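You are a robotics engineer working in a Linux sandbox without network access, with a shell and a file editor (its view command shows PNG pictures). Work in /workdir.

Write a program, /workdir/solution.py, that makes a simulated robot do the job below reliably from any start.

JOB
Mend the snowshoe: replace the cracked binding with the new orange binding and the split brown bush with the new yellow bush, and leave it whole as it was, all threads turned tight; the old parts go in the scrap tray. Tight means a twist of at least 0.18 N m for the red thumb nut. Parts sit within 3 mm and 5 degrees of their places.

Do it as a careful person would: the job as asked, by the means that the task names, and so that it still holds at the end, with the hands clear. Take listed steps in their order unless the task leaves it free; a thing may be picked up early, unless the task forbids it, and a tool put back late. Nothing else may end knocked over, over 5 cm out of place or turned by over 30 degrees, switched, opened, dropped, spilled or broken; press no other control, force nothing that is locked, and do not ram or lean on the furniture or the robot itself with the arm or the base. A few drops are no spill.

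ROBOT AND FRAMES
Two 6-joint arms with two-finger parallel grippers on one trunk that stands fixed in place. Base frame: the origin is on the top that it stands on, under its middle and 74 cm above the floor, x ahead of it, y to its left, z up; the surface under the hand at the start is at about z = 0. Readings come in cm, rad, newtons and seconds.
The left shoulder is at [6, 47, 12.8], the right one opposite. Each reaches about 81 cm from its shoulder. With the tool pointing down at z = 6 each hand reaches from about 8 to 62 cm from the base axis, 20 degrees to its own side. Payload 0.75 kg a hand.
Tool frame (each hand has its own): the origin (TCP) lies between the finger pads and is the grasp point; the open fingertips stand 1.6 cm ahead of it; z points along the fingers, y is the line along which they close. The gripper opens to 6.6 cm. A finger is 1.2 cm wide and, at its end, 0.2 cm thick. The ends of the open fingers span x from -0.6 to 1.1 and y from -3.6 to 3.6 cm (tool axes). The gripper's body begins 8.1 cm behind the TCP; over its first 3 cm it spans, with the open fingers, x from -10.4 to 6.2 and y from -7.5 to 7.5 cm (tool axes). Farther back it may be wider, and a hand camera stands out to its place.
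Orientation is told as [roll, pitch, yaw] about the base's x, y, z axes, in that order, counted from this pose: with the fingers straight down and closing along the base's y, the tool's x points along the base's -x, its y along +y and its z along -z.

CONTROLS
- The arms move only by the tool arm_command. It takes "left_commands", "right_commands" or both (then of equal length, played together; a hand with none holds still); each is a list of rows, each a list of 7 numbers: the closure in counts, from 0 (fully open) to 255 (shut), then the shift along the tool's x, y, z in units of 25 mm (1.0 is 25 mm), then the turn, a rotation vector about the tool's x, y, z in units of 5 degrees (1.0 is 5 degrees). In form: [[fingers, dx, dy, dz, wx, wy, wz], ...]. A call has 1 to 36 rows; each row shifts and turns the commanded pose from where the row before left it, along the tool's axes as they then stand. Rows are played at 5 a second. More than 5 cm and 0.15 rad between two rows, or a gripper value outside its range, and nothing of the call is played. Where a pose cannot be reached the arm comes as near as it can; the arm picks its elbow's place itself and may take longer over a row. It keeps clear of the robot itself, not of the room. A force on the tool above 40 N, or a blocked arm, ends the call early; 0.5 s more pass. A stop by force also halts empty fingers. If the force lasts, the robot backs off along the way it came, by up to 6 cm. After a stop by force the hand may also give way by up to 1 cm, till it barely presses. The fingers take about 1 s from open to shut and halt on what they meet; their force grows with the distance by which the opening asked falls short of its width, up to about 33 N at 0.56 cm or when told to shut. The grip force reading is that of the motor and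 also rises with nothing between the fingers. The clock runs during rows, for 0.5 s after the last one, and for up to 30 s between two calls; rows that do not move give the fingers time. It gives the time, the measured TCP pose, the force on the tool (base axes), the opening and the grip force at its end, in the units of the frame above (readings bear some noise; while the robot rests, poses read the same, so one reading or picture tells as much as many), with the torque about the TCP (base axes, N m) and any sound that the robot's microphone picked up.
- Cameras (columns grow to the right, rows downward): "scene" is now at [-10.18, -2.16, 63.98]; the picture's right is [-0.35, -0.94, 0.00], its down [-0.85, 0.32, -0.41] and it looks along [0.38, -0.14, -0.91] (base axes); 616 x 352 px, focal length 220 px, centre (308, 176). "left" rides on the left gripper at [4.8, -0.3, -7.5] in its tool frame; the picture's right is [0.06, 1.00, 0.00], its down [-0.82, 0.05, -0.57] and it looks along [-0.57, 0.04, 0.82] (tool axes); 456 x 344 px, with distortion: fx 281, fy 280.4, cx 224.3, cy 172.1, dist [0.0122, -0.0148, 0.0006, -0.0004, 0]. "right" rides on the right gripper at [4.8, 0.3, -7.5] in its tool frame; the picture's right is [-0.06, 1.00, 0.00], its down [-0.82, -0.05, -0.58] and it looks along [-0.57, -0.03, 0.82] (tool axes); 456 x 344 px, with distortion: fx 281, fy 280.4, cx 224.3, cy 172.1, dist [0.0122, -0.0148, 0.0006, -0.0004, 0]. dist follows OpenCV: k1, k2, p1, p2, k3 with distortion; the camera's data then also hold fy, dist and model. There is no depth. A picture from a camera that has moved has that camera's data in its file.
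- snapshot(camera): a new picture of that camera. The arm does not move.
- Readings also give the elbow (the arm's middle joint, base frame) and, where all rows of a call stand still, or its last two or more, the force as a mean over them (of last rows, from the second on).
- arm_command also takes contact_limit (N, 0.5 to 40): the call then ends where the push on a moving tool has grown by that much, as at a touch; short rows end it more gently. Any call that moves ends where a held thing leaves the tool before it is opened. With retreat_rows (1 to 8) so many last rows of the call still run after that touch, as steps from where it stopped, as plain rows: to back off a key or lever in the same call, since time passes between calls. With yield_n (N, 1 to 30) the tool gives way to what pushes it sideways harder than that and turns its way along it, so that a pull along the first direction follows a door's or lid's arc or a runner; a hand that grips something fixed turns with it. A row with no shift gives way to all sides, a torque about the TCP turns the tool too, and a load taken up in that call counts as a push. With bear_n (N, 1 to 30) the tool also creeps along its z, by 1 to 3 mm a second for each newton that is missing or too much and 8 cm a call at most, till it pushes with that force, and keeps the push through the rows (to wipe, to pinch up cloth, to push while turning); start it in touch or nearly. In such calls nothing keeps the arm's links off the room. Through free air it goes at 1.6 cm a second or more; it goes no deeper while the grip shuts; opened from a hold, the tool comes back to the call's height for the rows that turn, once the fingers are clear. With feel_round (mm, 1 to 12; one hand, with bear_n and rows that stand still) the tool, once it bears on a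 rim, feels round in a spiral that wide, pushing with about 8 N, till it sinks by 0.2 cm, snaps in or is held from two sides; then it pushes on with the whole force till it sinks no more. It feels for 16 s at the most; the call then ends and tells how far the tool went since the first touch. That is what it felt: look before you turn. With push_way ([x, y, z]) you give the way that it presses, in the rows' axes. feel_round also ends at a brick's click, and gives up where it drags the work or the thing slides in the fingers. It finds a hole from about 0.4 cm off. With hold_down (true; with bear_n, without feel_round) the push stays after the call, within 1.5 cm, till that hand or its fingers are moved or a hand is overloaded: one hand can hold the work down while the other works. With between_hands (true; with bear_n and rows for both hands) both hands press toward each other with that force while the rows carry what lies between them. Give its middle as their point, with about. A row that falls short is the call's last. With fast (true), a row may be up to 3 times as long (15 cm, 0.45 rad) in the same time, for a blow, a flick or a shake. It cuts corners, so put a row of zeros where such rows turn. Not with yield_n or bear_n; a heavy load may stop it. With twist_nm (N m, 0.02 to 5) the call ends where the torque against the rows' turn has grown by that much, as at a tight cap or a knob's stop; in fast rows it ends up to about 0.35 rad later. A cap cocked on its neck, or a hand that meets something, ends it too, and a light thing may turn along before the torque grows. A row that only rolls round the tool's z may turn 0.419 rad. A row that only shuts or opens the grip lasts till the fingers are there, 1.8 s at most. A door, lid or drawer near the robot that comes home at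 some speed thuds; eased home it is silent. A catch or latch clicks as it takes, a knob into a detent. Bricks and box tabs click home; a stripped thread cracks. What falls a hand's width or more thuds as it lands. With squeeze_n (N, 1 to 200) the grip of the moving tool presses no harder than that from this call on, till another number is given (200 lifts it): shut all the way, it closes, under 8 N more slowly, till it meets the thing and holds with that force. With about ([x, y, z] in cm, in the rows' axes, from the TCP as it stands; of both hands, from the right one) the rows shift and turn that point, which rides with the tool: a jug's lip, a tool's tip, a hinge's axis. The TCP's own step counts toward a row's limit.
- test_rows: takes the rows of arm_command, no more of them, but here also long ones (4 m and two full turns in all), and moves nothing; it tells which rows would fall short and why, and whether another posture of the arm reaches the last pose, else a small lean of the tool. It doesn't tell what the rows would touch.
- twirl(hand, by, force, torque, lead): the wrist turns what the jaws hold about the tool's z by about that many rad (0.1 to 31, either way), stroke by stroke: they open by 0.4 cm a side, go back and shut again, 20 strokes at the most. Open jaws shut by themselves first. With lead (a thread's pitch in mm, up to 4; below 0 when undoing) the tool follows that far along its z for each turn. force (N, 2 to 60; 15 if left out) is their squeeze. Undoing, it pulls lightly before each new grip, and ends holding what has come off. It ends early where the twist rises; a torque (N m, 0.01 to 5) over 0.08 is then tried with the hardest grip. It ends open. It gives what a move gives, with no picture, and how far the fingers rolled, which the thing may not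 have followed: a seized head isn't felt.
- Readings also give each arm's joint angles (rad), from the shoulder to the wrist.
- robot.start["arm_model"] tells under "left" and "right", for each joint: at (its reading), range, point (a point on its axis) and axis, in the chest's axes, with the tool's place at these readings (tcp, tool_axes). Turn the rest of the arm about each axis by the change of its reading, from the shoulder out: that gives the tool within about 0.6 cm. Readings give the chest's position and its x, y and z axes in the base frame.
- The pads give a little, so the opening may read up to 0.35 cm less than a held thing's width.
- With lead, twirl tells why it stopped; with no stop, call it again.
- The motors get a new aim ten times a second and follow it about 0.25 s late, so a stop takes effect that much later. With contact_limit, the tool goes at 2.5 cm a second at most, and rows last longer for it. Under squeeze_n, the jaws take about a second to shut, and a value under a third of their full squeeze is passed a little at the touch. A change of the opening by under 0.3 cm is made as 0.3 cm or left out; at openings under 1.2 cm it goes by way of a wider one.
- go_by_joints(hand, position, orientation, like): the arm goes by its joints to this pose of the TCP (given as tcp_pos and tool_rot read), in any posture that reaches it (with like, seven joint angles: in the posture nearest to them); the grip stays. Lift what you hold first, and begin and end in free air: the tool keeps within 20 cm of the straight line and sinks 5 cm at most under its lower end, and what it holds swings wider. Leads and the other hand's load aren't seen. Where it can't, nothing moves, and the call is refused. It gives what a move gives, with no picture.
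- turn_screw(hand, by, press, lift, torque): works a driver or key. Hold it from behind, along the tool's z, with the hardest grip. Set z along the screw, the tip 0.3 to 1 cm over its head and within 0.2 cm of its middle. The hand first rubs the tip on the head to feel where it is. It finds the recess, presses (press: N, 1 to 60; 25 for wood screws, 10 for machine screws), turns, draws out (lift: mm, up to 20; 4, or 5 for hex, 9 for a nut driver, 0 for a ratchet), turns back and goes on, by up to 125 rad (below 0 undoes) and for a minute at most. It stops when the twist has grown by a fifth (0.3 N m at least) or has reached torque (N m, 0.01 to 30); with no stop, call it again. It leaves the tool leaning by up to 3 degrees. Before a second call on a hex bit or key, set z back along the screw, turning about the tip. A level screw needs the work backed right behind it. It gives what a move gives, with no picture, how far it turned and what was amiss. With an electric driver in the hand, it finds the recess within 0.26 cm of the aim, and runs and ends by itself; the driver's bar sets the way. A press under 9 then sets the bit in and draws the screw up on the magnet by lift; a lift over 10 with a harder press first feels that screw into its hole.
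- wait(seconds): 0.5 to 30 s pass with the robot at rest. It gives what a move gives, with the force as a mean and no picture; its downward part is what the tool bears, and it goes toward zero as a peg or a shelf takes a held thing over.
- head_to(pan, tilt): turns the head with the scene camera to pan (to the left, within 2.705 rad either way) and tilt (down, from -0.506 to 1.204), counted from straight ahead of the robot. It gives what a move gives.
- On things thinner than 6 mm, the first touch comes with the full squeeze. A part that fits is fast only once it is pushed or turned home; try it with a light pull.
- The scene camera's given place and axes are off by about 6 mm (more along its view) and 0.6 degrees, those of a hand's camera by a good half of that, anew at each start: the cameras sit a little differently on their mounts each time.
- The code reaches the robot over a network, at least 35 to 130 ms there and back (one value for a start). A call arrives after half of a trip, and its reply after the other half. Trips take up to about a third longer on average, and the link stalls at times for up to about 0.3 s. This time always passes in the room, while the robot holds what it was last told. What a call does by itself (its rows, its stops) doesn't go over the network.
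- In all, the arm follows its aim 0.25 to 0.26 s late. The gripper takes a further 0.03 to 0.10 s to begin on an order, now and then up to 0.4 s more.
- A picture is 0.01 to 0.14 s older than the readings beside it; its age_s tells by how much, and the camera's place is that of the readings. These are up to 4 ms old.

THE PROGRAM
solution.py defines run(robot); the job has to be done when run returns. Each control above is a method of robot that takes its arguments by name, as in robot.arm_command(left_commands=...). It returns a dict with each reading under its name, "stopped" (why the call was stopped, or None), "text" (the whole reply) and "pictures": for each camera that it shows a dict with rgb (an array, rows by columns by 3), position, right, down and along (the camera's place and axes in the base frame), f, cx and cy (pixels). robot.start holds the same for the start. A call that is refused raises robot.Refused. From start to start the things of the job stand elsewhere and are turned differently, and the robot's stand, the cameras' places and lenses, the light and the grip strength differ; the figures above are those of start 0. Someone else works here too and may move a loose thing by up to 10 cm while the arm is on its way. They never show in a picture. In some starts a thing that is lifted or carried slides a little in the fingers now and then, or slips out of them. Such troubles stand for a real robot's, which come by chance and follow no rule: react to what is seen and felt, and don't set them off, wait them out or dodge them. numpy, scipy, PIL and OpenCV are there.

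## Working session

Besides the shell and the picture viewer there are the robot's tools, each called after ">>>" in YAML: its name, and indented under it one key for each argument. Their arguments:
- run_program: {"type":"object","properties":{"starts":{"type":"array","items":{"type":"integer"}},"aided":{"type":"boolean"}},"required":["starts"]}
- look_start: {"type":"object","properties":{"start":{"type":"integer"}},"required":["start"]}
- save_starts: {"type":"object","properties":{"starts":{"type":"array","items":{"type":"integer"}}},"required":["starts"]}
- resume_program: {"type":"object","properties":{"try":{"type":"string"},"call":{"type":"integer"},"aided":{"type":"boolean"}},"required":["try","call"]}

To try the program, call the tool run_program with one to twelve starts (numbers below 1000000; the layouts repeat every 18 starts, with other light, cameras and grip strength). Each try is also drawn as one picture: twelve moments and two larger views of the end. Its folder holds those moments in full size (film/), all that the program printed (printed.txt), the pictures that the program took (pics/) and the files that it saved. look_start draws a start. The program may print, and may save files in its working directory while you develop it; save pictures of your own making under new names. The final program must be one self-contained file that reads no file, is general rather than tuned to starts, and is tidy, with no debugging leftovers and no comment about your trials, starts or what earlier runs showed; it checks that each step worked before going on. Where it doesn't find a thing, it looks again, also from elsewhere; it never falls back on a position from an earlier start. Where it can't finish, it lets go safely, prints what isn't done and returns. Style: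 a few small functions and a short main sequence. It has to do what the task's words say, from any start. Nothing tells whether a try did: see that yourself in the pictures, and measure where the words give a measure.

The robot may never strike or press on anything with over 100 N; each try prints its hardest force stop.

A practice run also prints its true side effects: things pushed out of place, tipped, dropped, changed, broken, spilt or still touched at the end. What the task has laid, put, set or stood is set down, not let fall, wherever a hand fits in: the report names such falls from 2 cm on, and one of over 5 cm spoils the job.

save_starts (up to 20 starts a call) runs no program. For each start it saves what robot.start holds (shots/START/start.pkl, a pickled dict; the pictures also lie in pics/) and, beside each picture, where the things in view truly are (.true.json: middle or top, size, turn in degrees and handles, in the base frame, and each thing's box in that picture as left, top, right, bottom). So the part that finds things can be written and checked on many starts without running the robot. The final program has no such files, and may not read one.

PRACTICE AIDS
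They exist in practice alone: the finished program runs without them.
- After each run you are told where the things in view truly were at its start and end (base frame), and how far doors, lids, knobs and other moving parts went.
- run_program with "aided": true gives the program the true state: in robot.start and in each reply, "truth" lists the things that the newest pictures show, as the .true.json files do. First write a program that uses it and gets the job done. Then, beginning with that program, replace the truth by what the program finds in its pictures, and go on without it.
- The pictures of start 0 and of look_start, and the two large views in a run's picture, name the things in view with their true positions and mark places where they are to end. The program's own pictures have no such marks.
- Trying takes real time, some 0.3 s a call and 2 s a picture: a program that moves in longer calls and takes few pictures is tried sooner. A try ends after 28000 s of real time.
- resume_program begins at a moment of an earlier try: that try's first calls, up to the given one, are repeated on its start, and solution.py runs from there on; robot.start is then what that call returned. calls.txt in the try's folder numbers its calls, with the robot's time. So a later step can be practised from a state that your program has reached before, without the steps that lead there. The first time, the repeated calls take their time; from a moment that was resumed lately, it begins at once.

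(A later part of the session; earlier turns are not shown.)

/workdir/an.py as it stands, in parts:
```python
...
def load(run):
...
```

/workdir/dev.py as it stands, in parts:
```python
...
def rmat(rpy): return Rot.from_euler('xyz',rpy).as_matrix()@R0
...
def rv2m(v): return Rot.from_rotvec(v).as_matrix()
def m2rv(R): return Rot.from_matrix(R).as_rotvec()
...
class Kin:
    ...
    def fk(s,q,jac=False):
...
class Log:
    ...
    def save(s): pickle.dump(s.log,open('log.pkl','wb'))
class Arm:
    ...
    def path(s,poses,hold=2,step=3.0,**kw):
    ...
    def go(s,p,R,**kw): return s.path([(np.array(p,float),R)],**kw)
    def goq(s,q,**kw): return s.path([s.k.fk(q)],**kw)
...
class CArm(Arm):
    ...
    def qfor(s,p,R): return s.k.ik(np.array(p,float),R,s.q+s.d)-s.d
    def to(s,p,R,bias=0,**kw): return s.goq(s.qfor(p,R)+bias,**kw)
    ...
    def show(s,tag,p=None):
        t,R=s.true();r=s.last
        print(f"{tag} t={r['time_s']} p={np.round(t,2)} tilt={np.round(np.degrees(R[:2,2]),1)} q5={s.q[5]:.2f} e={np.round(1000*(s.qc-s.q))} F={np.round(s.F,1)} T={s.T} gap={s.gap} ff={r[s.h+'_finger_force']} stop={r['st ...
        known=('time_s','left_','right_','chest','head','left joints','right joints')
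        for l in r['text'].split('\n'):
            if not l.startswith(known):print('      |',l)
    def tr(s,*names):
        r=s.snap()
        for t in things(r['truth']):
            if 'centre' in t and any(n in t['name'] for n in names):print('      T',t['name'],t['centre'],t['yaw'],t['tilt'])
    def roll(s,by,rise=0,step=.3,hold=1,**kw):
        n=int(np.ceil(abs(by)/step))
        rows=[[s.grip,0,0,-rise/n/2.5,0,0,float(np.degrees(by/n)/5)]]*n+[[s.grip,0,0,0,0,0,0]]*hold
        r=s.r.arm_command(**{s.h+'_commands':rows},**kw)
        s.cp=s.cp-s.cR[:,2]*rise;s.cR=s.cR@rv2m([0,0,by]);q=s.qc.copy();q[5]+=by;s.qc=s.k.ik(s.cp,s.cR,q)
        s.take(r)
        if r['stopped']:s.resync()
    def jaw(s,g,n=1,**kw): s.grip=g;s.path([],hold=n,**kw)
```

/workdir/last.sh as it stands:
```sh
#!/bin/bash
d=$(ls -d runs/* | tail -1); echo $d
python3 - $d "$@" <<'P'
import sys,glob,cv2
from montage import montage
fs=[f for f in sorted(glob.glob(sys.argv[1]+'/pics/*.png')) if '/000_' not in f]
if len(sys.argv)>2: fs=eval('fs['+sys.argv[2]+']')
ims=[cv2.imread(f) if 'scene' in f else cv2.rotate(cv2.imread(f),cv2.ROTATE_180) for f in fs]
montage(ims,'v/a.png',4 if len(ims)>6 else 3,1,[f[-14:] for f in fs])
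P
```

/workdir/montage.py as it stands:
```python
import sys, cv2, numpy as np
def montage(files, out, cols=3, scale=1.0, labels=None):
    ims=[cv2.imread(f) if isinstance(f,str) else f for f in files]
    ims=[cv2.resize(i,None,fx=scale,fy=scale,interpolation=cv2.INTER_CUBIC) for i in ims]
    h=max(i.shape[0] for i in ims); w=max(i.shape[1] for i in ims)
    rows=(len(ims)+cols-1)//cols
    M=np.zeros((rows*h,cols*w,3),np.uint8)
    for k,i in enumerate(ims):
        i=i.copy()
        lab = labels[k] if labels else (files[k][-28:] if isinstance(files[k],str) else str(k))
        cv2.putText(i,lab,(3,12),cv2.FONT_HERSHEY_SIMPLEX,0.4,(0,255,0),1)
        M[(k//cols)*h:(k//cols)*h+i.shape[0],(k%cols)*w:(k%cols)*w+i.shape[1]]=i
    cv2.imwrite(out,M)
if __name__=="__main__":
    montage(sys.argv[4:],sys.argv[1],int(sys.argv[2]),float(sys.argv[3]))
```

View /workdir/v/a.png

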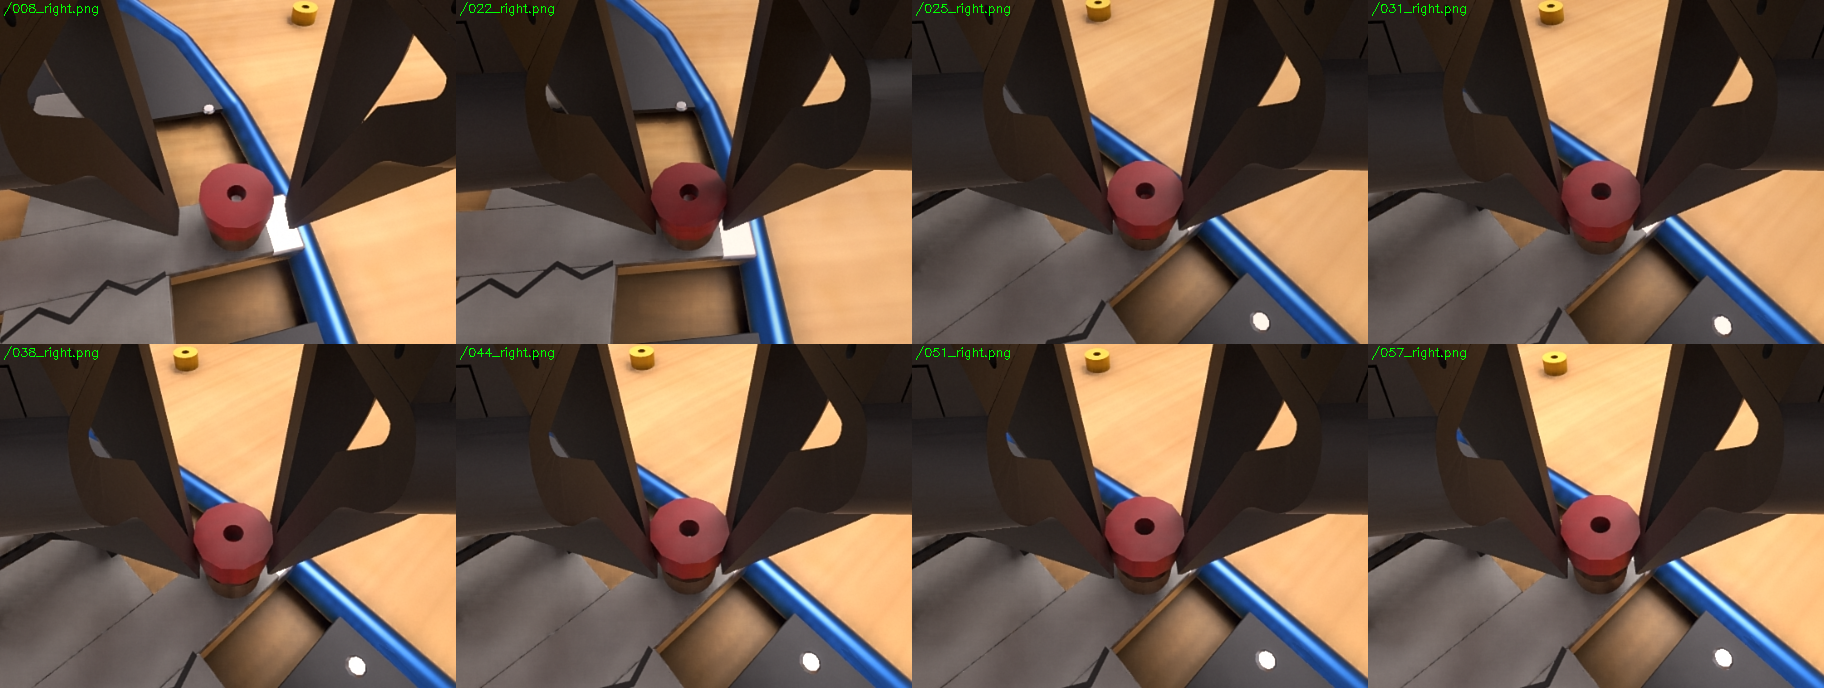

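```bash
cd /workdir
cat >> dev.py <<'E'
    def level(s,p,R,n=6,tol=.07):
        # lateral + tilt with the shoulder left where it is
        for i in range(n):
            t,Rt,Jm=s.k.fk(s.q+s.d,True)
            e=np.r_[(p-t)[:2],m2rv(R@Rt.T)]
            if np.linalg.norm(e[:2])<tol and np.linalg.norm(e[2:4])<.012:break
            dq=np.zeros(6);dq[[0,2,3,4,5]]=np.linalg.solve(Jm[[0,1,3,4,5]][:,[0,2,3,4,5]],e)
            s.goq(s.qc+dq,hold=1);s.show('  lev',p)
    def shoulder(s,dz,**kw):
        Jm=s.k.fk(s.q+s.d,True)[2];s.goq(s.qc+np.eye(6)[1]*dz/Jm[2,1],hold=1,**kw)
    def vert(s,p,R,e1):
        q=s.qfor(p,R);c=s.qc+q-s.q;c[1]=q[1]+e1;s.goq(c,step=.7)
E
cat > solution.py <<'E'
import sys; sys.path.insert(0,'/workdir')
from dev import *
np.set_printoptions(precision=2,suppress=True,linewidth=200)
def run(robot):
    robot=Log(robot)
    l=Arm(robot,'left');l.go([30,42,25],rmat([0,0,0]))
    a=CArm(robot,'right',[36,7,-19,-77,2,-56])
    R=rmat([0,0,1.1]);S=np.array([26.2,-4.5,0])
    a.grip=100
    a.to(S+[0,0,12],R);a.roll(2.9-a.q[5]);R=R@rv2m([0,0,2.9-.085])
    a.to(S+[0,0,8],R);a.vert(S+[0,0,6.0],R,.008);a.level(S+[0,0,6.0],R);a.tr('nut')
    for i in range(12):
        a.jaw(255);a.roll(-2.9-a.q[5],step=.41);a.show('stroke');a.tr('nut')
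        a.jaw(110);a.roll(2.9-a.q[5],step=.41)
        if i>6:a.tr('nut')
    a.jaw(255);a.vert(S+[0,0,9],R,-.03);a.show('up');a.tr('nut','blue')
    robot.save()
E
```

```text
(no output)
```

>>> run_program:
  starts: [4]
  aided: true

```text
start 4: the program ran to its end; ended at 135 s after 79 calls; force stops 0; side effects: shoe nut is still touched; picture: runs/008_start4/film.png
truly, at the start (base frame, cm): orange binding middle [37.4, -38.3, 2.7], turned -79.0 degrees; yellow bush middle [37.8, -4.5, 3.1], turned -90.0 degrees; new yellow bush middle [15.1, -24.5, 0.6], turned 57.0 degrees; red thumb nut middle [37.8, -4.5, 4.4], turned -90.0 degrees; red thumb nut middle [26.2, -4.5, 4.4], turned -90.0 degrees; cracked binding middle [32.0, -1.0, 4.7], turned -90.0 degrees; scrap tray top [32.6, 40.2, 0.4], turned -104.0 degrees; blue snowshoe middle [32.0, 0.1, 2.5], turned -90.0 degrees; snowshoe leaflet middle [57.6, 4.2, 13.3], turned -90.0 degrees; scrap tray middle [32.6, 40.2, 1.8], turned -104.0 degrees
truly, at the end (base frame, cm): orange binding middle [37.4, -38.3, 2.7], turned -79.0 degrees; yellow bush middle [37.9, -4.0, 3.1], turned -87.0 degrees; new yellow bush middle [15.1, -24.5, 0.6], turned 57.0 degrees; red thumb nut middle [37.9, -4.0, 4.4], turned -87.0 degrees; red thumb nut middle [26.4, -4.6, 8.2], turned -85.0 degrees; cracked binding middle [32.0, -0.8, 4.7], turned -87.0 degrees; split brown bush middle [26.4, -4.6, 3.1], turned -87.0 degrees; scrap tray top [32.6, 40.2, 0.4], turned -104.0 degrees; blue snowshoe middle [31.9, 0.3, 2.5], turned -87.0 degrees; scrap tray middle [32.6, 40.2, 1.8], turned -104.0 degrees; snowshoe leaflet middle [57.6, 4.2, 13.3], turned -90.0 degrees
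10.   5. -22.] F=[-2.7 -7.8  2.1] T=[ 0.37 -0.1  -0.1 ] gap=2.42 ff=32.8 stop=None 
      T red thumb nut [38.1, -4.0, 4.4] -88.0 0
      T red thumb nut [26.5, -4.5, 5.0] 91.0 0
stroke t=79.0 p=[26.47 -4.42  5.69] tilt=[0.3 0.3] q5=-2.89 e=[  1.   3.   5.  11.  -4. -15.] F=[4.5 8.8 6.3] T=[-0.42  0.11  0.01] gap=2.4 ff=33.0 stop=None 
      T red thumb nut [38.1, -4.0, 4.4] -88.0 0
      T red thumb nut [26.5, -4.5, 5.0] 63.0 1
stroke t=88.5 p=[26.45 -4.49  5.65] tilt=[0.3 0.1] q5=-2.89 e=[  1.   2.   4.  12.  -6. -13.] F=[-0.2 -0.4  2.6] T=[-0.4   0.15  0.01] gap=2.33 ff=33.0 stop=None 
      T red thumb nut [38.1, -4.0, 4.4] -87.0 0
      T red thumb nut [26.5, -4.5, 5.1] 35.0 0
      T red thumb nut [38.1, -4.0, 4.4] -87.0 0
      T red thumb nut [26.5, -4.5, 5.0] 35.0 0
stroke t=98.1 p=[26.45 -4.45  5.66] tilt=[0.3 0.3] q5=-2.89 e=[  1.   3.   3.  11.  -3. -14.] F=[0.4 1.  5. ] T=[-0.3   0.15 -0.02] gap=2.47 ff=33.1 stop=None 
      T red thumb nut [38.1, -4.0, 4.4] -87.0 0
      T red thumb nut [26.5, -4.5, 5.0] 6.0 0
      T red thumb nut [38.1, -4.0, 4.4] -87.0 0
      T red thumb nut [26.5, -4.5, 5.0] 7.0 0
stroke t=107.6 p=[26.47 -4.45  5.62] tilt=[0.3 0.3] q5=-2.90 e=[ 2.  2.  3. 10. -3. -7.] F=[-0.3 -0.8  4.4] T=[-0.26  0.01  0.02] gap=2.33 ff=33.0 stop=None 
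      T red thumb nut [38.1, -4.0, 4.4] -87.0 0
      T red thumb nut [26.4, -4.5, 5.1] -21.0 1
      T red thumb nut [38.1, -4.0, 4.4] -87.0 0
      T red thumb nut [26.4, -4.5, 5.0] -21.0 0
stroke t=117.1 p=[26.46 -4.44  5.62] tilt=[0.5 0.3] q5=-2.89 e=[  0.   3.   2.  13.  -0. -16.] F=[-0.5 -3.   2.2] T=[-0.27  0.23 -0.02] gap=2.35 ff=32.8 stop=None 
      T red thumb nut [38.1, -4.0, 4.4] -87.0 0
      T red thumb nut [26.4, -4.5, 5.1] -52.0 1
      T red thumb nut [38.1, -4.0, 4.4] -87.0 0
      T red thumb nut [26.5, -4.5, 5.0] -53.0 0
stroke t=126.7 p=[26.41 -4.53  5.64] tilt=[0.3 0.1] q5=-2.89 e=[  1.   3.   2.  12.  -5. -15.] F=[-2.6 -4.4  2. ] T=[-0.39  0.2  -0.01] gap=2.47 ff=33.2 stop=None 
      T red thumb nut [38.0, -4.0, 4.4] -87.0 0
      T red thumb nut [26.4, -4.6, 5.0] -83.0 0
      T red thumb nut [38.0, -4.0, 4.4] -87.0 0
      T red thumb nut [26.4, -4.6, 5.0] -83.0 0
up t=135.2 p=[26.27 -4.54  8.69] tilt=[-0.  -0.3] q5=2.90 e=[  1. -36.  -1.   9.  -3. -12.] F=[-0.4 -1.9 -9.8] T=[ 0.37 -0.21 -0.03] gap=2.38 ff=33.2 stop=None 
      T red thumb nut [37.9, -4.0, 4.4] -87.0 0
      T red thumb nut [26.4, -4.6, 8.2] -85.0 0
      T blue snowshoe [31.9, 0.3, 2.5] -87.0 0
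```

```bash
cd /workdir; ./last.sh -12:; head -n 32 $(ls -d runs/* | tail -1)/printed.txt | grep -v "nut \[37"
```

```text
runs/008_start4
  lev t=12.9 p=[26.14 -4.58  5.63] tilt=[-0.1 -0.2] q5=2.90 e=[-1.  4.  9.  9. -8. -9.] F=[-1.  -1.2  4.1] T=[-0.18  0.02  0.02] gap=4.01 ff=0.1 stop=None err=[-0.6 -0.8 -3.7]
  lev t=13.9 p=[26.15 -4.58  5.63] tilt=[-0.1 -0.2] q5=2.90 e=[-1.  4.  7.  9. -9. -7.] F=[-1.8 -2.7  2.1] T=[ 0.12  0.01 -0.07] gap=4.01 ff=0.1 stop=None err=[-0.5 -0.8 -3.7]
  lev t=14.8 p=[26.15 -4.58  5.63] tilt=[-0.1 -0.2] q5=2.89 e=[ -1.   4.   5.   8. -11.  -4.] F=[-5.3 -9.8  0.3] T=[ 0.27 -0.05 -0.09] gap=4.01 ff=0.1 stop=None err=[-0.5 -0.8 -3.7]
  lev t=15.8 p=[26.13 -4.55  5.63] tilt=[-0.1 -0.1] q5=2.89 e=[ -2.   4.   3.   7. -11.  -1.] F=[-6.6 -9.7  0.6] T=[-0.14  0.    0.01] gap=4.01 ff=0.1 stop=None err=[-0.7 -0.5 -3.7]
  lev t=16.9 p=[26.21 -4.46  5.61] tilt=[0.1 0.2] q5=2.90 e=[-2.  5. -1.  8. -3. -4.] F=[-2.  -2.2  2.7] T=[-0.32  0.27  0.01] gap=4.01 ff=0.1 stop=None err=[ 0.1  0.4 -3.9]
      T red thumb nut [26.2, -4.5, 4.4] -90.0 0
stroke t=21.6 p=[26.31 -4.45  5.66] tilt=[0.1 0.1] q5=-2.89 e=[-1.  3.  4.  9. -7. -8.] F=[-2.4 -4.1  3.5] T=[-0.51  0.02 -0.05] gap=2.4 ff=33.6 stop=None 
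      T red thumb nut [26.3, -4.5, 4.5] -115.0 0
stroke t=31.3 p=[26.47 -4.39  5.68] tilt=[0.3 0.5] q5=-2.89 e=[  2.   3.   3.   8.  -1. -12.] F=[ -8.3 -13.7   0.4] T=[ 0.13 -0.1  -0.06] gap=2.3 ff=32.5 stop=None 
      T red thumb nut [38.1, -4.3, 4.4] -89.0 0
      T red thumb nut [26.5, -4.5, 4.6] -147.0 0
stroke t=41.0 p=[26.54 -4.32  5.73] tilt=[0.4 0.7] q5=-2.88 e=[  2.   3.   5.   9.   2. -14.] F=[3.2 4.2 6.6] T=[-0.23  0.24 -0.03] gap=2.42 ff=33.2 stop=None 
      T red thumb nut [38.0, -4.2, 4.4] -88.0 0
      T red thumb nut [26.5, -4.5, 4.7] -179.0 0
stroke t=50.5 p=[26.5  -4.41  5.73] tilt=[0.4 0.5] q5=-2.89 e=[  2.   5.   3.  11.  -0. -11.] F=[-1.7 -4.3  4.4] T=[-0.35  0.21  0.  ] gap=2.4 ff=33.0 stop=None 
      T red thumb nut [38.1, -4.1, 4.4] -88.0 0
      T red thumb nut [26.5, -4.5, 4.8] 154.0 0
stroke t=60.1 p=[26.46 -4.45  5.72] tilt=[0.3 0.3] q5=-2.89 e=[  2.   4.   3.  10.  -4. -15.] F=[-1.1 -1.5  6.6] T=[-0.44  0.13 -0.04] gap=2.3 ff=32.7 stop=None 
      T red thumb nut [38.1, -4.1, 4.4] -88.0 0
      T red thumb nut [26.5, -4.5, 4.9] 123.0 0
stroke t=69.5 p=[26.57 -4.32  5.68] tilt=[0.5 0.7] q5=-2.88 e=[  3.   3.   4.  10.   5. -22.] F=[-2.7 -7.8  2.1] T=[ 0.37 -0.1  -0.1 ] gap=2.42 ff=32.8 stop=None 
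      T red thumb nut [38.1, -4.0, 4.4] -88.0 0
      T red thumb nut [26.5, -4.5, 5.0] 91.0 0
stroke t=79.0 p=[26.47 -4.42  5.69] tilt=[0.3 0.3] q5=-2.89 e=[  1.   3.   5.  11.  -4. -15.] F=[4.5 8.8 6.3] T=[-0.42  0.11  0.01] gap=2.4 ff=33.0 stop=None 
      T red thumb nut [38.1, -4.0, 4.4] -88.0 0
      T red thumb nut [26.5, -4.5, 5.0] 63.0 1
stroke t=88.5 p=[26.45 -4.49  5.65] tilt=[0.3 0.1] q5=-2.89 e=[  1.   2.   4.  12.  -6. -13.] F=[-0.2 -0.4  2.6] T=[-0.4   0.15  0.01] gap=2.33 ff=33.0 stop=None 
      T red thumb nut [38.1, -4.0, 4.4] -87.0 0
      T red thumb nut [26.5, -4.5, 5.1] 35.0 0
      T red thumb nut [38.1, -4.0, 4.4] -87.0 0
```

View /workdir/v/a.png

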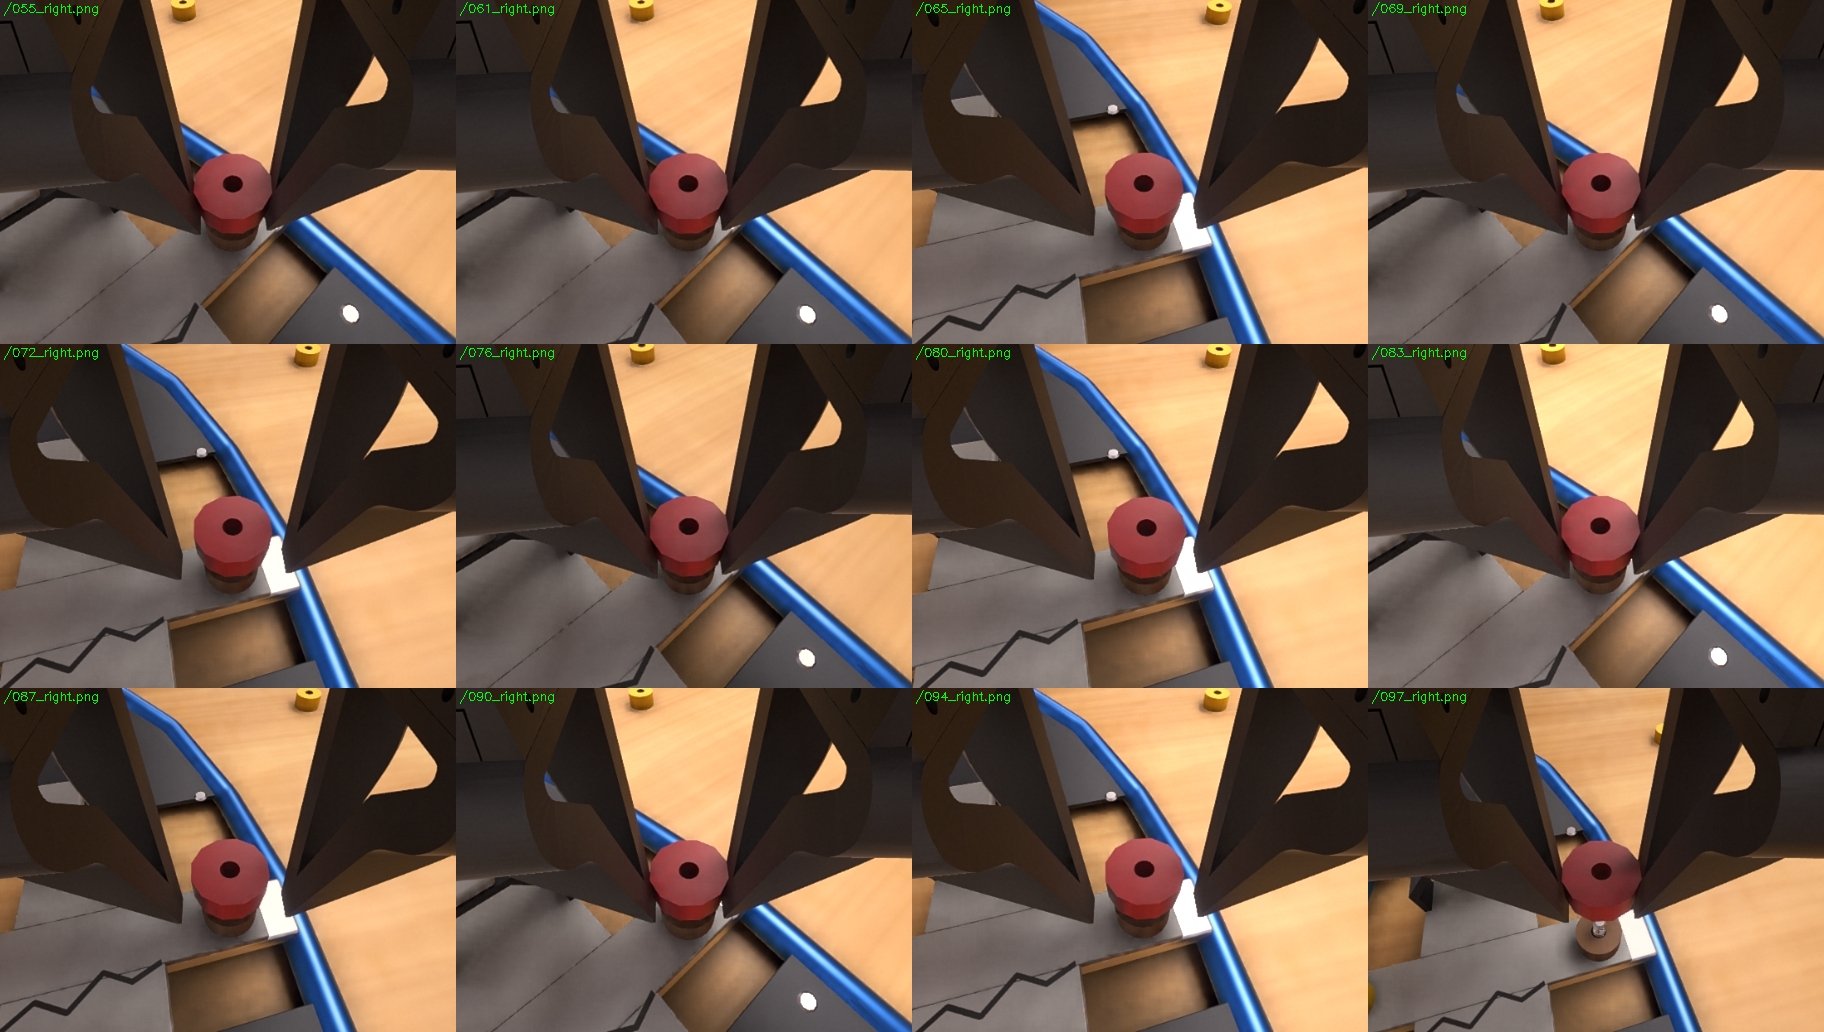

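```bash
cd /workdir
cat >> dev.py <<'E'
def resumed(robot,run):
    st=pickle.load(open(f'/workdir/runs/{run}/log.pkl','rb'))
    print('resume keys',[k for k in robot.start if not k.startswith(('left','right'))])
    s=dict([r for n,k,r in st if 'time_s' in r][-1]);s['arm_model']=st[0][2]['arm_model'];s.update(robot.start);robot.start=s
E
cat > solution.py <<'E'
import sys; sys.path.insert(0,'/workdir')
from dev import *
np.set_printoptions(precision=2,suppress=True,linewidth=200)
def run(robot):
    robot=Log(robot);resumed(robot,'008_start4')
    a=CArm(robot,'right',[36,7,-19,-77,2,-56]);a.grip=255
    a.qc=a.q+np.array([1,-36,-1,9,-3,-12])*1e-3;a.cp,a.cR=a.k.fk(a.qc)
    R=rmat([0,0,1.1])@rv2m([0,0,2.9-.085]);S=np.array([26.4,-4.6,0])
    a.roll(-5.8,step=.41);R=R@rv2m([0,0,-5.8])
    a.vert(S+[0,0,6.6],R,.008);a.level(S+[0,0,6.6],R);a.tr('nut')
    for i in range(5):a.shoulder(-.3);a.show('down')
    a.tr('nut')
    for i in range(9):
        a.roll(2.9-a.q[5],step=.41,twist_nm=.12);a.show('stroke');a.tr('nut')
        if a.last['stopped']:break
        a.jaw(110);a.roll(-2.9-a.q[5],step=.41);a.jaw(255)
    if a.q[5]>1.5: a.jaw(110);a.roll(-a.q[5],step=.41);a.jaw(255)
    for i in range(24):
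        a.roll(.04,hold=3);a.show('small')
        if i%4==3:a.tr('nut')
    robot.save()
E
```

```text
(no output)
```

>>> resume_program:
  try: "008_start4"
  call: 78
  aided: true

```text
start 4: the program ran to its end; ended at 253 s after 76 calls; force stops 0; side effects: snowshoe was pushed out of place; bush old is still touched; shoe nut is still touched; picture: runs/009_start4/film.png
truly, at the start (base frame, cm): orange binding middle [37.4, -38.3, 2.7], turned -79.0 degrees; yellow bush middle [37.8, -4.5, 3.1], turned -90.0 degrees; new yellow bush middle [15.1, -24.5, 0.6], turned 57.0 degrees; red thumb nut middle [37.8, -4.5, 4.4], turned -90.0 degrees; red thumb nut middle [26.2, -4.5, 4.4], turned -90.0 degrees; cracked binding middle [32.0, -1.0, 4.7], turned -90.0 degrees; scrap tray top [32.6, 40.2, 0.4], turned -104.0 degrees; blue snowshoe middle [32.0, 0.1, 2.5], turned -90.0 degrees; snowshoe leaflet middle [57.6, 4.2, 13.3], turned -90.0 degrees; scrap tray middle [32.6, 40.2, 1.8], turned -104.0 degrees
truly, at the end (base frame, cm): orange binding middle [37.4, -38.3, 2.7], turned -79.0 degrees; yellow bush middle [34.4, -12.6, 3.1], turned -132.0 degrees; new yellow bush middle [15.1, -24.5, 0.6], turned 57.0 degrees; red thumb nut middle [34.4, -12.6, 4.5], turned -132.0 degrees; red thumb nut middle [25.8, -4.9, 4.5], turned 121.0 degrees; cracked binding middle [32.4, -6.2, 4.7], turned -132.0 degrees; split brown bush middle [25.7, -5.0, 3.2], turned 150.0 degrees; scrap tray top [32.6, 40.2, 0.4], turned -104.0 degrees; blue snowshoe middle [33.2, -5.3, 2.6], turned -132.0 degrees; scrap tray middle [32.6, 40.2, 1.8], turned -104.0 degrees; snowshoe leaflet middle [59.2, 3.9, 13.3], turned -91.0 degrees
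 1. 23.] F=[ 0.  -0.6 -0.2] T=[-0.27  0.34  0.13] gap=2.23 ff=33.3 stop=None 
small t=236.9 p=[26.01 -5.    4.36] tilt=[-1.5 -2.3] q5=0.46 e=[ 1.  1. -3. -5.  2. 31.] F=[ 0.6  1.4 -0.3] T=[-0.24  0.25  0.16] gap=2.23 ff=33.0 stop=None 
      T red thumb nut [34.8, -12.6, 4.4] -131.0 0
      T red thumb nut [26.0, -5.1, 4.5] 133.0 0
small t=238.3 p=[26.03 -4.98  4.35] tilt=[-1.6 -2.3] q5=0.50 e=[ 2.  0. -2. -7.  2. 32.] F=[5.  9.3 4.2] T=[-0.35  0.24  0.19] gap=2.23 ff=33.3 stop=None 
small t=239.7 p=[26.03 -4.97  4.35] tilt=[-1.5 -2.2] q5=0.54 e=[ 2.  1. -3. -7.  4. 32.] F=[1.4 2.6 0.1] T=[-0.35  0.25  0.22] gap=2.23 ff=33.1 stop=None 
small t=241.1 p=[26.   -4.95  4.35] tilt=[-1.5 -2.2] q5=0.58 e=[ 1.  0. -2. -6.  3. 36.] F=[-0.8 -2.2  0.2] T=[ 0.14 -0.16  0.22] gap=2.23 ff=32.8 stop=None 
small t=242.4 p=[25.99 -4.93  4.36] tilt=[-1.4 -2.3] q5=0.62 e=[-0. -0. -1. -4.  2. 35.] F=[-1.  -1.1  0.3] T=[ 0.23 -0.35  0.28] gap=2.23 ff=32.4 stop=None 
      T red thumb nut [34.6, -12.6, 4.4] -131.0 0
      T red thumb nut [25.9, -5.0, 4.5] 125.0 0
small t=243.8 p=[25.94 -4.91  4.36] tilt=[-1.6 -2.2] q5=0.66 e=[ 0. -0. -1. -7.  2. 33.] F=[1.6 3.7 0.5] T=[-0.34  0.28  0.27] gap=2.23 ff=33.5 stop=None 
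small t=245.2 p=[25.94 -4.91  4.36] tilt=[-1.4 -2.2] q5=0.70 e=[-1.  0. -2. -5.  3. 33.] F=[1.3 3.1 0.2] T=[-0.27 -0.03  0.28] gap=2.23 ff=32.6 stop=None 
small t=246.5 p=[25.84 -4.85  4.34] tilt=[-1.6 -2.2] q5=0.74 e=[-2. -1. -1. -8.  3. 32.] F=[2.1 5.4 0.4] T=[-0.36  0.18  0.25] gap=2.21 ff=32.5 stop=None 
small t=247.9 p=[25.85 -4.85  4.34] tilt=[-1.4 -2.3] q5=0.79 e=[-4. -1. -1. -4.  3. 29.] F=[0.6 3.4 0. ] T=[ 0.1  -0.28  0.17] gap=2.18 ff=33.3 stop=None 
      T red thumb nut [34.4, -12.6, 4.5] -132.0 0
      T red thumb nut [25.8, -4.9, 4.5] 122.0 0
small t=249.3 p=[25.86 -4.86  4.34] tilt=[-1.5 -2.2] q5=0.82 e=[-2.  0. -2. -7.  4. 37.] F=[2.6 7.6 0.8] T=[-0.44 -0.08  0.26] gap=2.18 ff=32.7 stop=None 
small t=250.6 p=[25.88 -4.87  4.33] tilt=[-1.4 -2.2] q5=0.87 e=[-3.  0. -2. -4.  4. 26.] F=[1.9 5.8 1. ] T=[-0.34  0.09  0.19] gap=2.16 ff=33.1 stop=None 
small t=252.0 p=[25.89 -4.87  4.33] tilt=[-1.4 -2.2] q5=0.90 e=[-3.  0. -2. -4.  5. 33.] F=[-0.2  0.7  0.1] T=[-0.17 -0.21  0.25] gap=2.14 ff=33.1 stop=None 
small t=253.3 p=[25.91 -4.91  4.34] tilt=[-1.6 -2.3] q5=0.94 e=[-1. -1. -1. -7.  1. 37.] F=[-1.  -0.5 -0.1] T=[-0.2  -0.11  0.26] gap=2.11 ff=32.7 stop=None 
      T red thumb nut [34.4, -12.6, 4.5] -132.0 0
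      T red thumb nut [25.8, -4.9, 4.5] 121.0 0
```

```bash
cd /workdir; ./last.sh :8; head -n 62 $(ls -d runs/* | tail -1)/printed.txt | grep -v "nut \[3[78]" | cut -c1-190
```

```text
runs/009_start4
resume keys ['stopped', 'text', 'time_s', 'chest position', 'chest axes', 'head pan, tilt', 'truth', 'pictures', 'arm_model']
  lev t=142.1 p=[26.41 -4.49  6.76] tilt=[0.1 0.2] q5=-2.91 e=[-2.  8.  6.  8.  4. -8.] F=[-0.8  0.1  3.7] T=[ 0.32 -0.11 -0.12] gap=2.38 ff=32.6 stop=None err=[0.1 1.1 1.6]
  lev t=143.0 p=[26.46 -4.57  6.7 ] tilt=[-0. -0.] q5=-2.91 e=[-1.  7. 11.  8. -0. -5.] F=[1.2 4.3 5.4] T=[-0.05  0.03  0.02] gap=2.38 ff=33.3 stop=None err=[0.6 0.3 1. ]
      T red thumb nut [26.5, -4.6, 6.2] -112.0 0
down t=144.0 p=[26.43 -4.79  6.32] tilt=[-0.  -0.6] q5=-2.90 e=[ -1.  10.   4.  13.   2. -12.] F=[-3.7 -6.   0.3] T=[ 0.37 -0.23 -0.04] gap=2.38 ff=33.0 stop=None 
down t=145.0 p=[26.41 -4.82  5.98] tilt=[-0.2 -1. ] q5=-2.90 e=[ -1.   8.   5.  12.   0. -13.] F=[-2.6 -5.6  2.4] T=[ 0.05 -0.15  0.01] gap=2.38 ff=33.0 stop=None 
down t=145.9 p=[26.39 -4.81  5.97] tilt=[-0.4 -1. ] q5=-2.90 e=[ -1.  14.   5.  10.   0. -13.] F=[ -5.9 -10.7   5.9] T=[ 0.01 -0.02 -0.01] gap=2.38 ff=32.9 stop=None 
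down t=146.9 p=[26.42 -4.77  5.96] tilt=[-0.3 -0.9] q5=-2.90 e=[ -1.  19.   7.  10.   0. -12.] F=[ -7.1 -14.5   6. ] T=[ 0.35 -0.31  0.01] gap=2.35 ff=33.0 stop=None 
down t=147.8 p=[26.42 -4.78  5.96] tilt=[-0.3 -0.9] q5=-2.90 e=[ -0.  26.   7.  10.   1. -12.] F=[-1.8 -3.  11.2] T=[-0.26 -0.01  0.05] gap=2.35 ff=33.3 stop=None 
      T red thumb nut [26.4, -4.8, 5.5] -111.0 1
stroke t=151.8 p=[26.22 -4.71  5.4 ] tilt=[-1.  -1.2] q5=2.90 e=[-2. 14.  7.  2.  3. -9.] F=[-3.5 -5.7  5.2] T=[0.15 0.11 0.01] gap=2.3 ff=33.7 stop=None 
      T red thumb nut [26.3, -4.8, 5.0] -78.0 0
stroke t=162.4 p=[26.27 -5.    4.72] tilt=[-1.2 -2.2] q5=2.90 e=[ 1.  2.  2.  5.  3. -6.] F=[-4.  -8.  -0.9] T=[ 0.28  0.1  -0.03] gap=2.21 ff=33.8 stop=None 
      T red thumb nut [26.3, -4.9, 4.9] -47.0 0
stroke t=173.1 p=[26.16 -5.04  4.55] tilt=[-1.5 -2.4] q5=2.89 e=[ 0. -2.  2.  2.  1. -5.] F=[1.9 5.1 3.1] T=[-0.29  0.33  0.09] gap=2.14 ff=32.9 stop=None 
      T red thumb nut [26.2, -5.0, 4.8] -23.0 0
stroke t=182.5 p=[26.13 -5.01  4.56] tilt=[-1.7 -2.4] q5=2.88 e=[ 0. -2.  4. -0. -1.  9.] F=[-0.4  0.  -0.6] T=[0.21 0.37 0.15] gap=2.04 ff=33.2 stop=None 
      T red thumb nut [26.2, -5.0, 4.8] 14.0 1
stroke t=193.4 p=[26.07 -5.05  4.42] tilt=[-1.4 -2.6] q5=2.89 e=[-3. -3. -1.  5.  4. -8.] F=[1.4 4.2 1.6] T=[-0.08  0.23  0.03] gap=2.09 ff=32.9 stop=None 
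      T red thumb nut [35.5, -11.8, 4.4] -126.0 0
      T red thumb nut [26.2, -4.9, 4.6] 58.0 0
stroke t=205.3 p=[26.15 -5.12  4.42] tilt=[-1.5 -2.6] q5=2.90 e=[-0. -3. -0.  5.  1. -7.] F=[-2.6 -5.3  0. ] T=[0.45 0.03 0.  ] gap=2.14 ff=32.9 stop=None 
      T red thumb nut [35.5, -12.1, 4.5] -127.0 0
      T red thumb nut [26.2, -5.1, 4.7] 96.0 0
stroke t=216.4 p=[26.06 -4.97  4.4 ] tilt=[-1.2 -2.4] q5=2.17 e=[0. 0. 0. 0. 0. 0.] F=[-1.3 -0.7 -0.1] T=[-0.03 -0.04 -0.09] gap=2.18 ff=32.9 stop=stopped in row 15 (right hand): the torque 
      | stopped in row 15 (right hand): the torque grew by the amount asked; the commanded pose is now the measured one
      T red thumb nut [36.0, -11.5, 4.5] -123.0 1
      T red thumb nut [26.2, -5.1, 4.6] 159.0 1
small t=221.9 p=[26.04 -4.96  4.39] tilt=[-1.5 -2.3] q5=0.03 e=[ 2.  0. -1. -5.  1. 31.] F=[ 0.7  2.3 -0.2] T=[-0.05 -0.14  0.14] gap=2.26 ff=32.8 stop=None 
small t=223.2 p=[26.04 -4.96  4.39] tilt=[-1.5 -2.2] q5=0.07 e=[ 2.  0. -1. -6.  2. 28.] F=[2.2 5.2 0.2] T=[-0.27 -0.08  0.19] gap=2.26 ff=32.6 stop=None 
small t=224.6 p=[26.06 -4.96  4.39] tilt=[-1.6 -2.2] q5=0.10 e=[ 3.  1. -2. -7.  3. 32.] F=[ 0.7  2.4 -0.1] T=[-0.11 -0.1   0.15] gap=2.26 ff=32.4 stop=None 
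small t=225.9 p=[26.09 -4.94  4.37] tilt=[-1.3 -2.1] q5=0.16 e=[ 2.  1. -3. -4.  6. 20.] F=[0.2 0.7 0. ] T=[ 0.23 -0.31  0.02] gap=2.23 ff=33.3 stop=None 
      T red thumb nut [35.5, -11.8, 4.4] -125.0 0
      T red thumb nut [26.1, -5.0, 4.5] 150.0 0
small t=227.3 p=[26.05 -5.    4.38] tilt=[-1.5 -2.3] q5=0.19 e=[ 2.  1. -2. -5.  2. 25.] F=[-1.5 -3.7 -0.1] T=[ 0.42 -0.21  0.05] gap=2.23 ff=32.6 stop=None 
small t=228.7 p=[26.04 -4.97  4.38] tilt=[-1.5 -2.2] q5=0.23 e=[ 2.  1. -3. -7.  4. 29.] F=[4.5 8.4 0.9] T=[-0.3   0.27  0.13] gap=2.23 ff=32.9 stop=None 
small t=230.1 p=[26.03 -4.99  4.37] tilt=[-1.6 -2.2] q5=0.27 e=[ 2.  1. -2. -7.  2. 30.] F=[-0.8 -1.2 -0.3] T=[-0.01 -0.12  0.1 ] gap=2.23 ff=33.6 stop=None 
small t=231.5 p=[26.05 -4.95  4.37] tilt=[-1.6 -2.2] q5=0.31 e=[ 3. -0. -1. -8.  2. 28.] F=[3.3 5.6 0.3] T=[-0.28  0.28  0.13] gap=2.23 ff=33.2 stop=None 
      T red thumb nut [35.0, -12.3, 4.4] -129.0 0
      T red thumb nut [26.0, -5.0, 4.5] 142.0 0
small t=232.9 p=[26.04 -4.98  4.37] tilt=[-1.6 -2.3] q5=0.35 e=[ 2.  0. -1. -7.  1. 25.] F=[1.7 3.3 0.5] T=[-0.34  0.29  0.13] gap=2.23 ff=32.9 stop=None 
small t=234.2 p=[26.06 -4.97  4.36] tilt=[-1.5 -2.1] q5=0.39 e=[ 3.  1. -3. -7.  4. 29.] F=[ 6.2 11.4  3.5] T=[-0.36  0.25  0.19] gap=2.23 ff=32.6 stop=None 
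small t=235.6 p=[26.01 -5.01  4.36] tilt=[-1.6 -2.3] q5=0.43 e=[ 2.  1. -2. -6.  1. 23.] F=[ 0.  -0.6 -0.2] T=[-0.27  0.34  0.13] gap=2.23 ff=33.3 stop=None 
small t=236.9 p=[26.01 -5.    4.36] tilt=[-1.5 -2.3] q5=0.46 e=[ 1.  1. -3. -5.  2. 31.] F=[ 0.6  1.4 -0.3] T=[-0.24  0.25  0.16] gap=2.23 ff=33.0 stop=None 
      T red thumb nut [34.8, -12.6, 4.4] -131.0 0
      T red thumb nut [26.0, -5.1, 4.5] 133.0 0
small t=238.3 p=[26.03 -4.98  4.35] tilt=[-1.6 -2.3] q5=0.50 e=[ 2.  0. -2. -7.  2. 32.] F=[5.  9.3 4.2] T=[-0.35  0.24  0.19] gap=2.23 ff=33.3 stop=None 
small t=239.7 p=[26.03 -4.97  4.35] tilt=[-1.5 -2.2] q5=0.54 e=[ 2.  1. -3. -7.  4. 32.] F=[1.4 2.6 0.1] T=[-0.35  0.25  0.22] gap=2.23 ff=33.1 stop=None 
small t=241.1 p=[26.   -4.95  4.35] tilt=[-1.5 -2.2] q5=0.58 e=[ 1.  0. -2. -6.  3. 36.] F=[-0.8 -2.2  0.2] T=[ 0.14 -0.16  0.22] gap=2.23 ff=32.8 stop=None 
small t=242.4 p=[25.99 -4.93  4.36] tilt=[-1.4 -2.3] q5=0.62 e=[-0. -0. -1. -4.  2. 35.] F=[-1.  -1.1  0.3] T=[ 0.23 -0.35  0.28] gap=2.23 ff=32.4 stop=None 
      T red thumb nut [34.6, -12.6, 4.4] -131.0 0
      T red thumb nut [25.9, -5.0, 4.5] 125.0 0
small t=243.8 p=[25.94 -4.91  4.36] tilt=[-1.6 -2.2] q5=0.66 e=[ 0. -0. -1. -7.  2. 33.] F=[1.6 3.7 0.5] T=[-0.34  0.28  0.27] gap=2.23 ff=33.5 stop=None 
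small t=245.2 p=[25.94 -4.91  4.36] tilt=[-1.4 -2.2] q5=0.70 e=[-1.  0. -2. -5.  3. 33.] F=[1.3 3.1 0.2] T=[-0.27 -0.03  0.28] gap=2.23 ff=32.6 stop=None 
small t=246.5 p=[25.84 -4.85  4.34] tilt=[-1.6 -2.2] q5=0.74 e=[-2. -1. -1. -8.  3. 32.] F=[2.1 5.4 0.4] T=[-0.36  0.18  0.25] gap=2.21 ff=32.5 stop=None 
small t=247.9 p=[25.85 -4.85  4.34] tilt=[-1.4 -2.3] q5=0.79 e=[-4. -1. -1. -4.  3. 29.] F=[0.6 3.4 0. ] T=[ 0.1  -0.28  0.17] gap=2.18 ff=33.3 stop=None 
```

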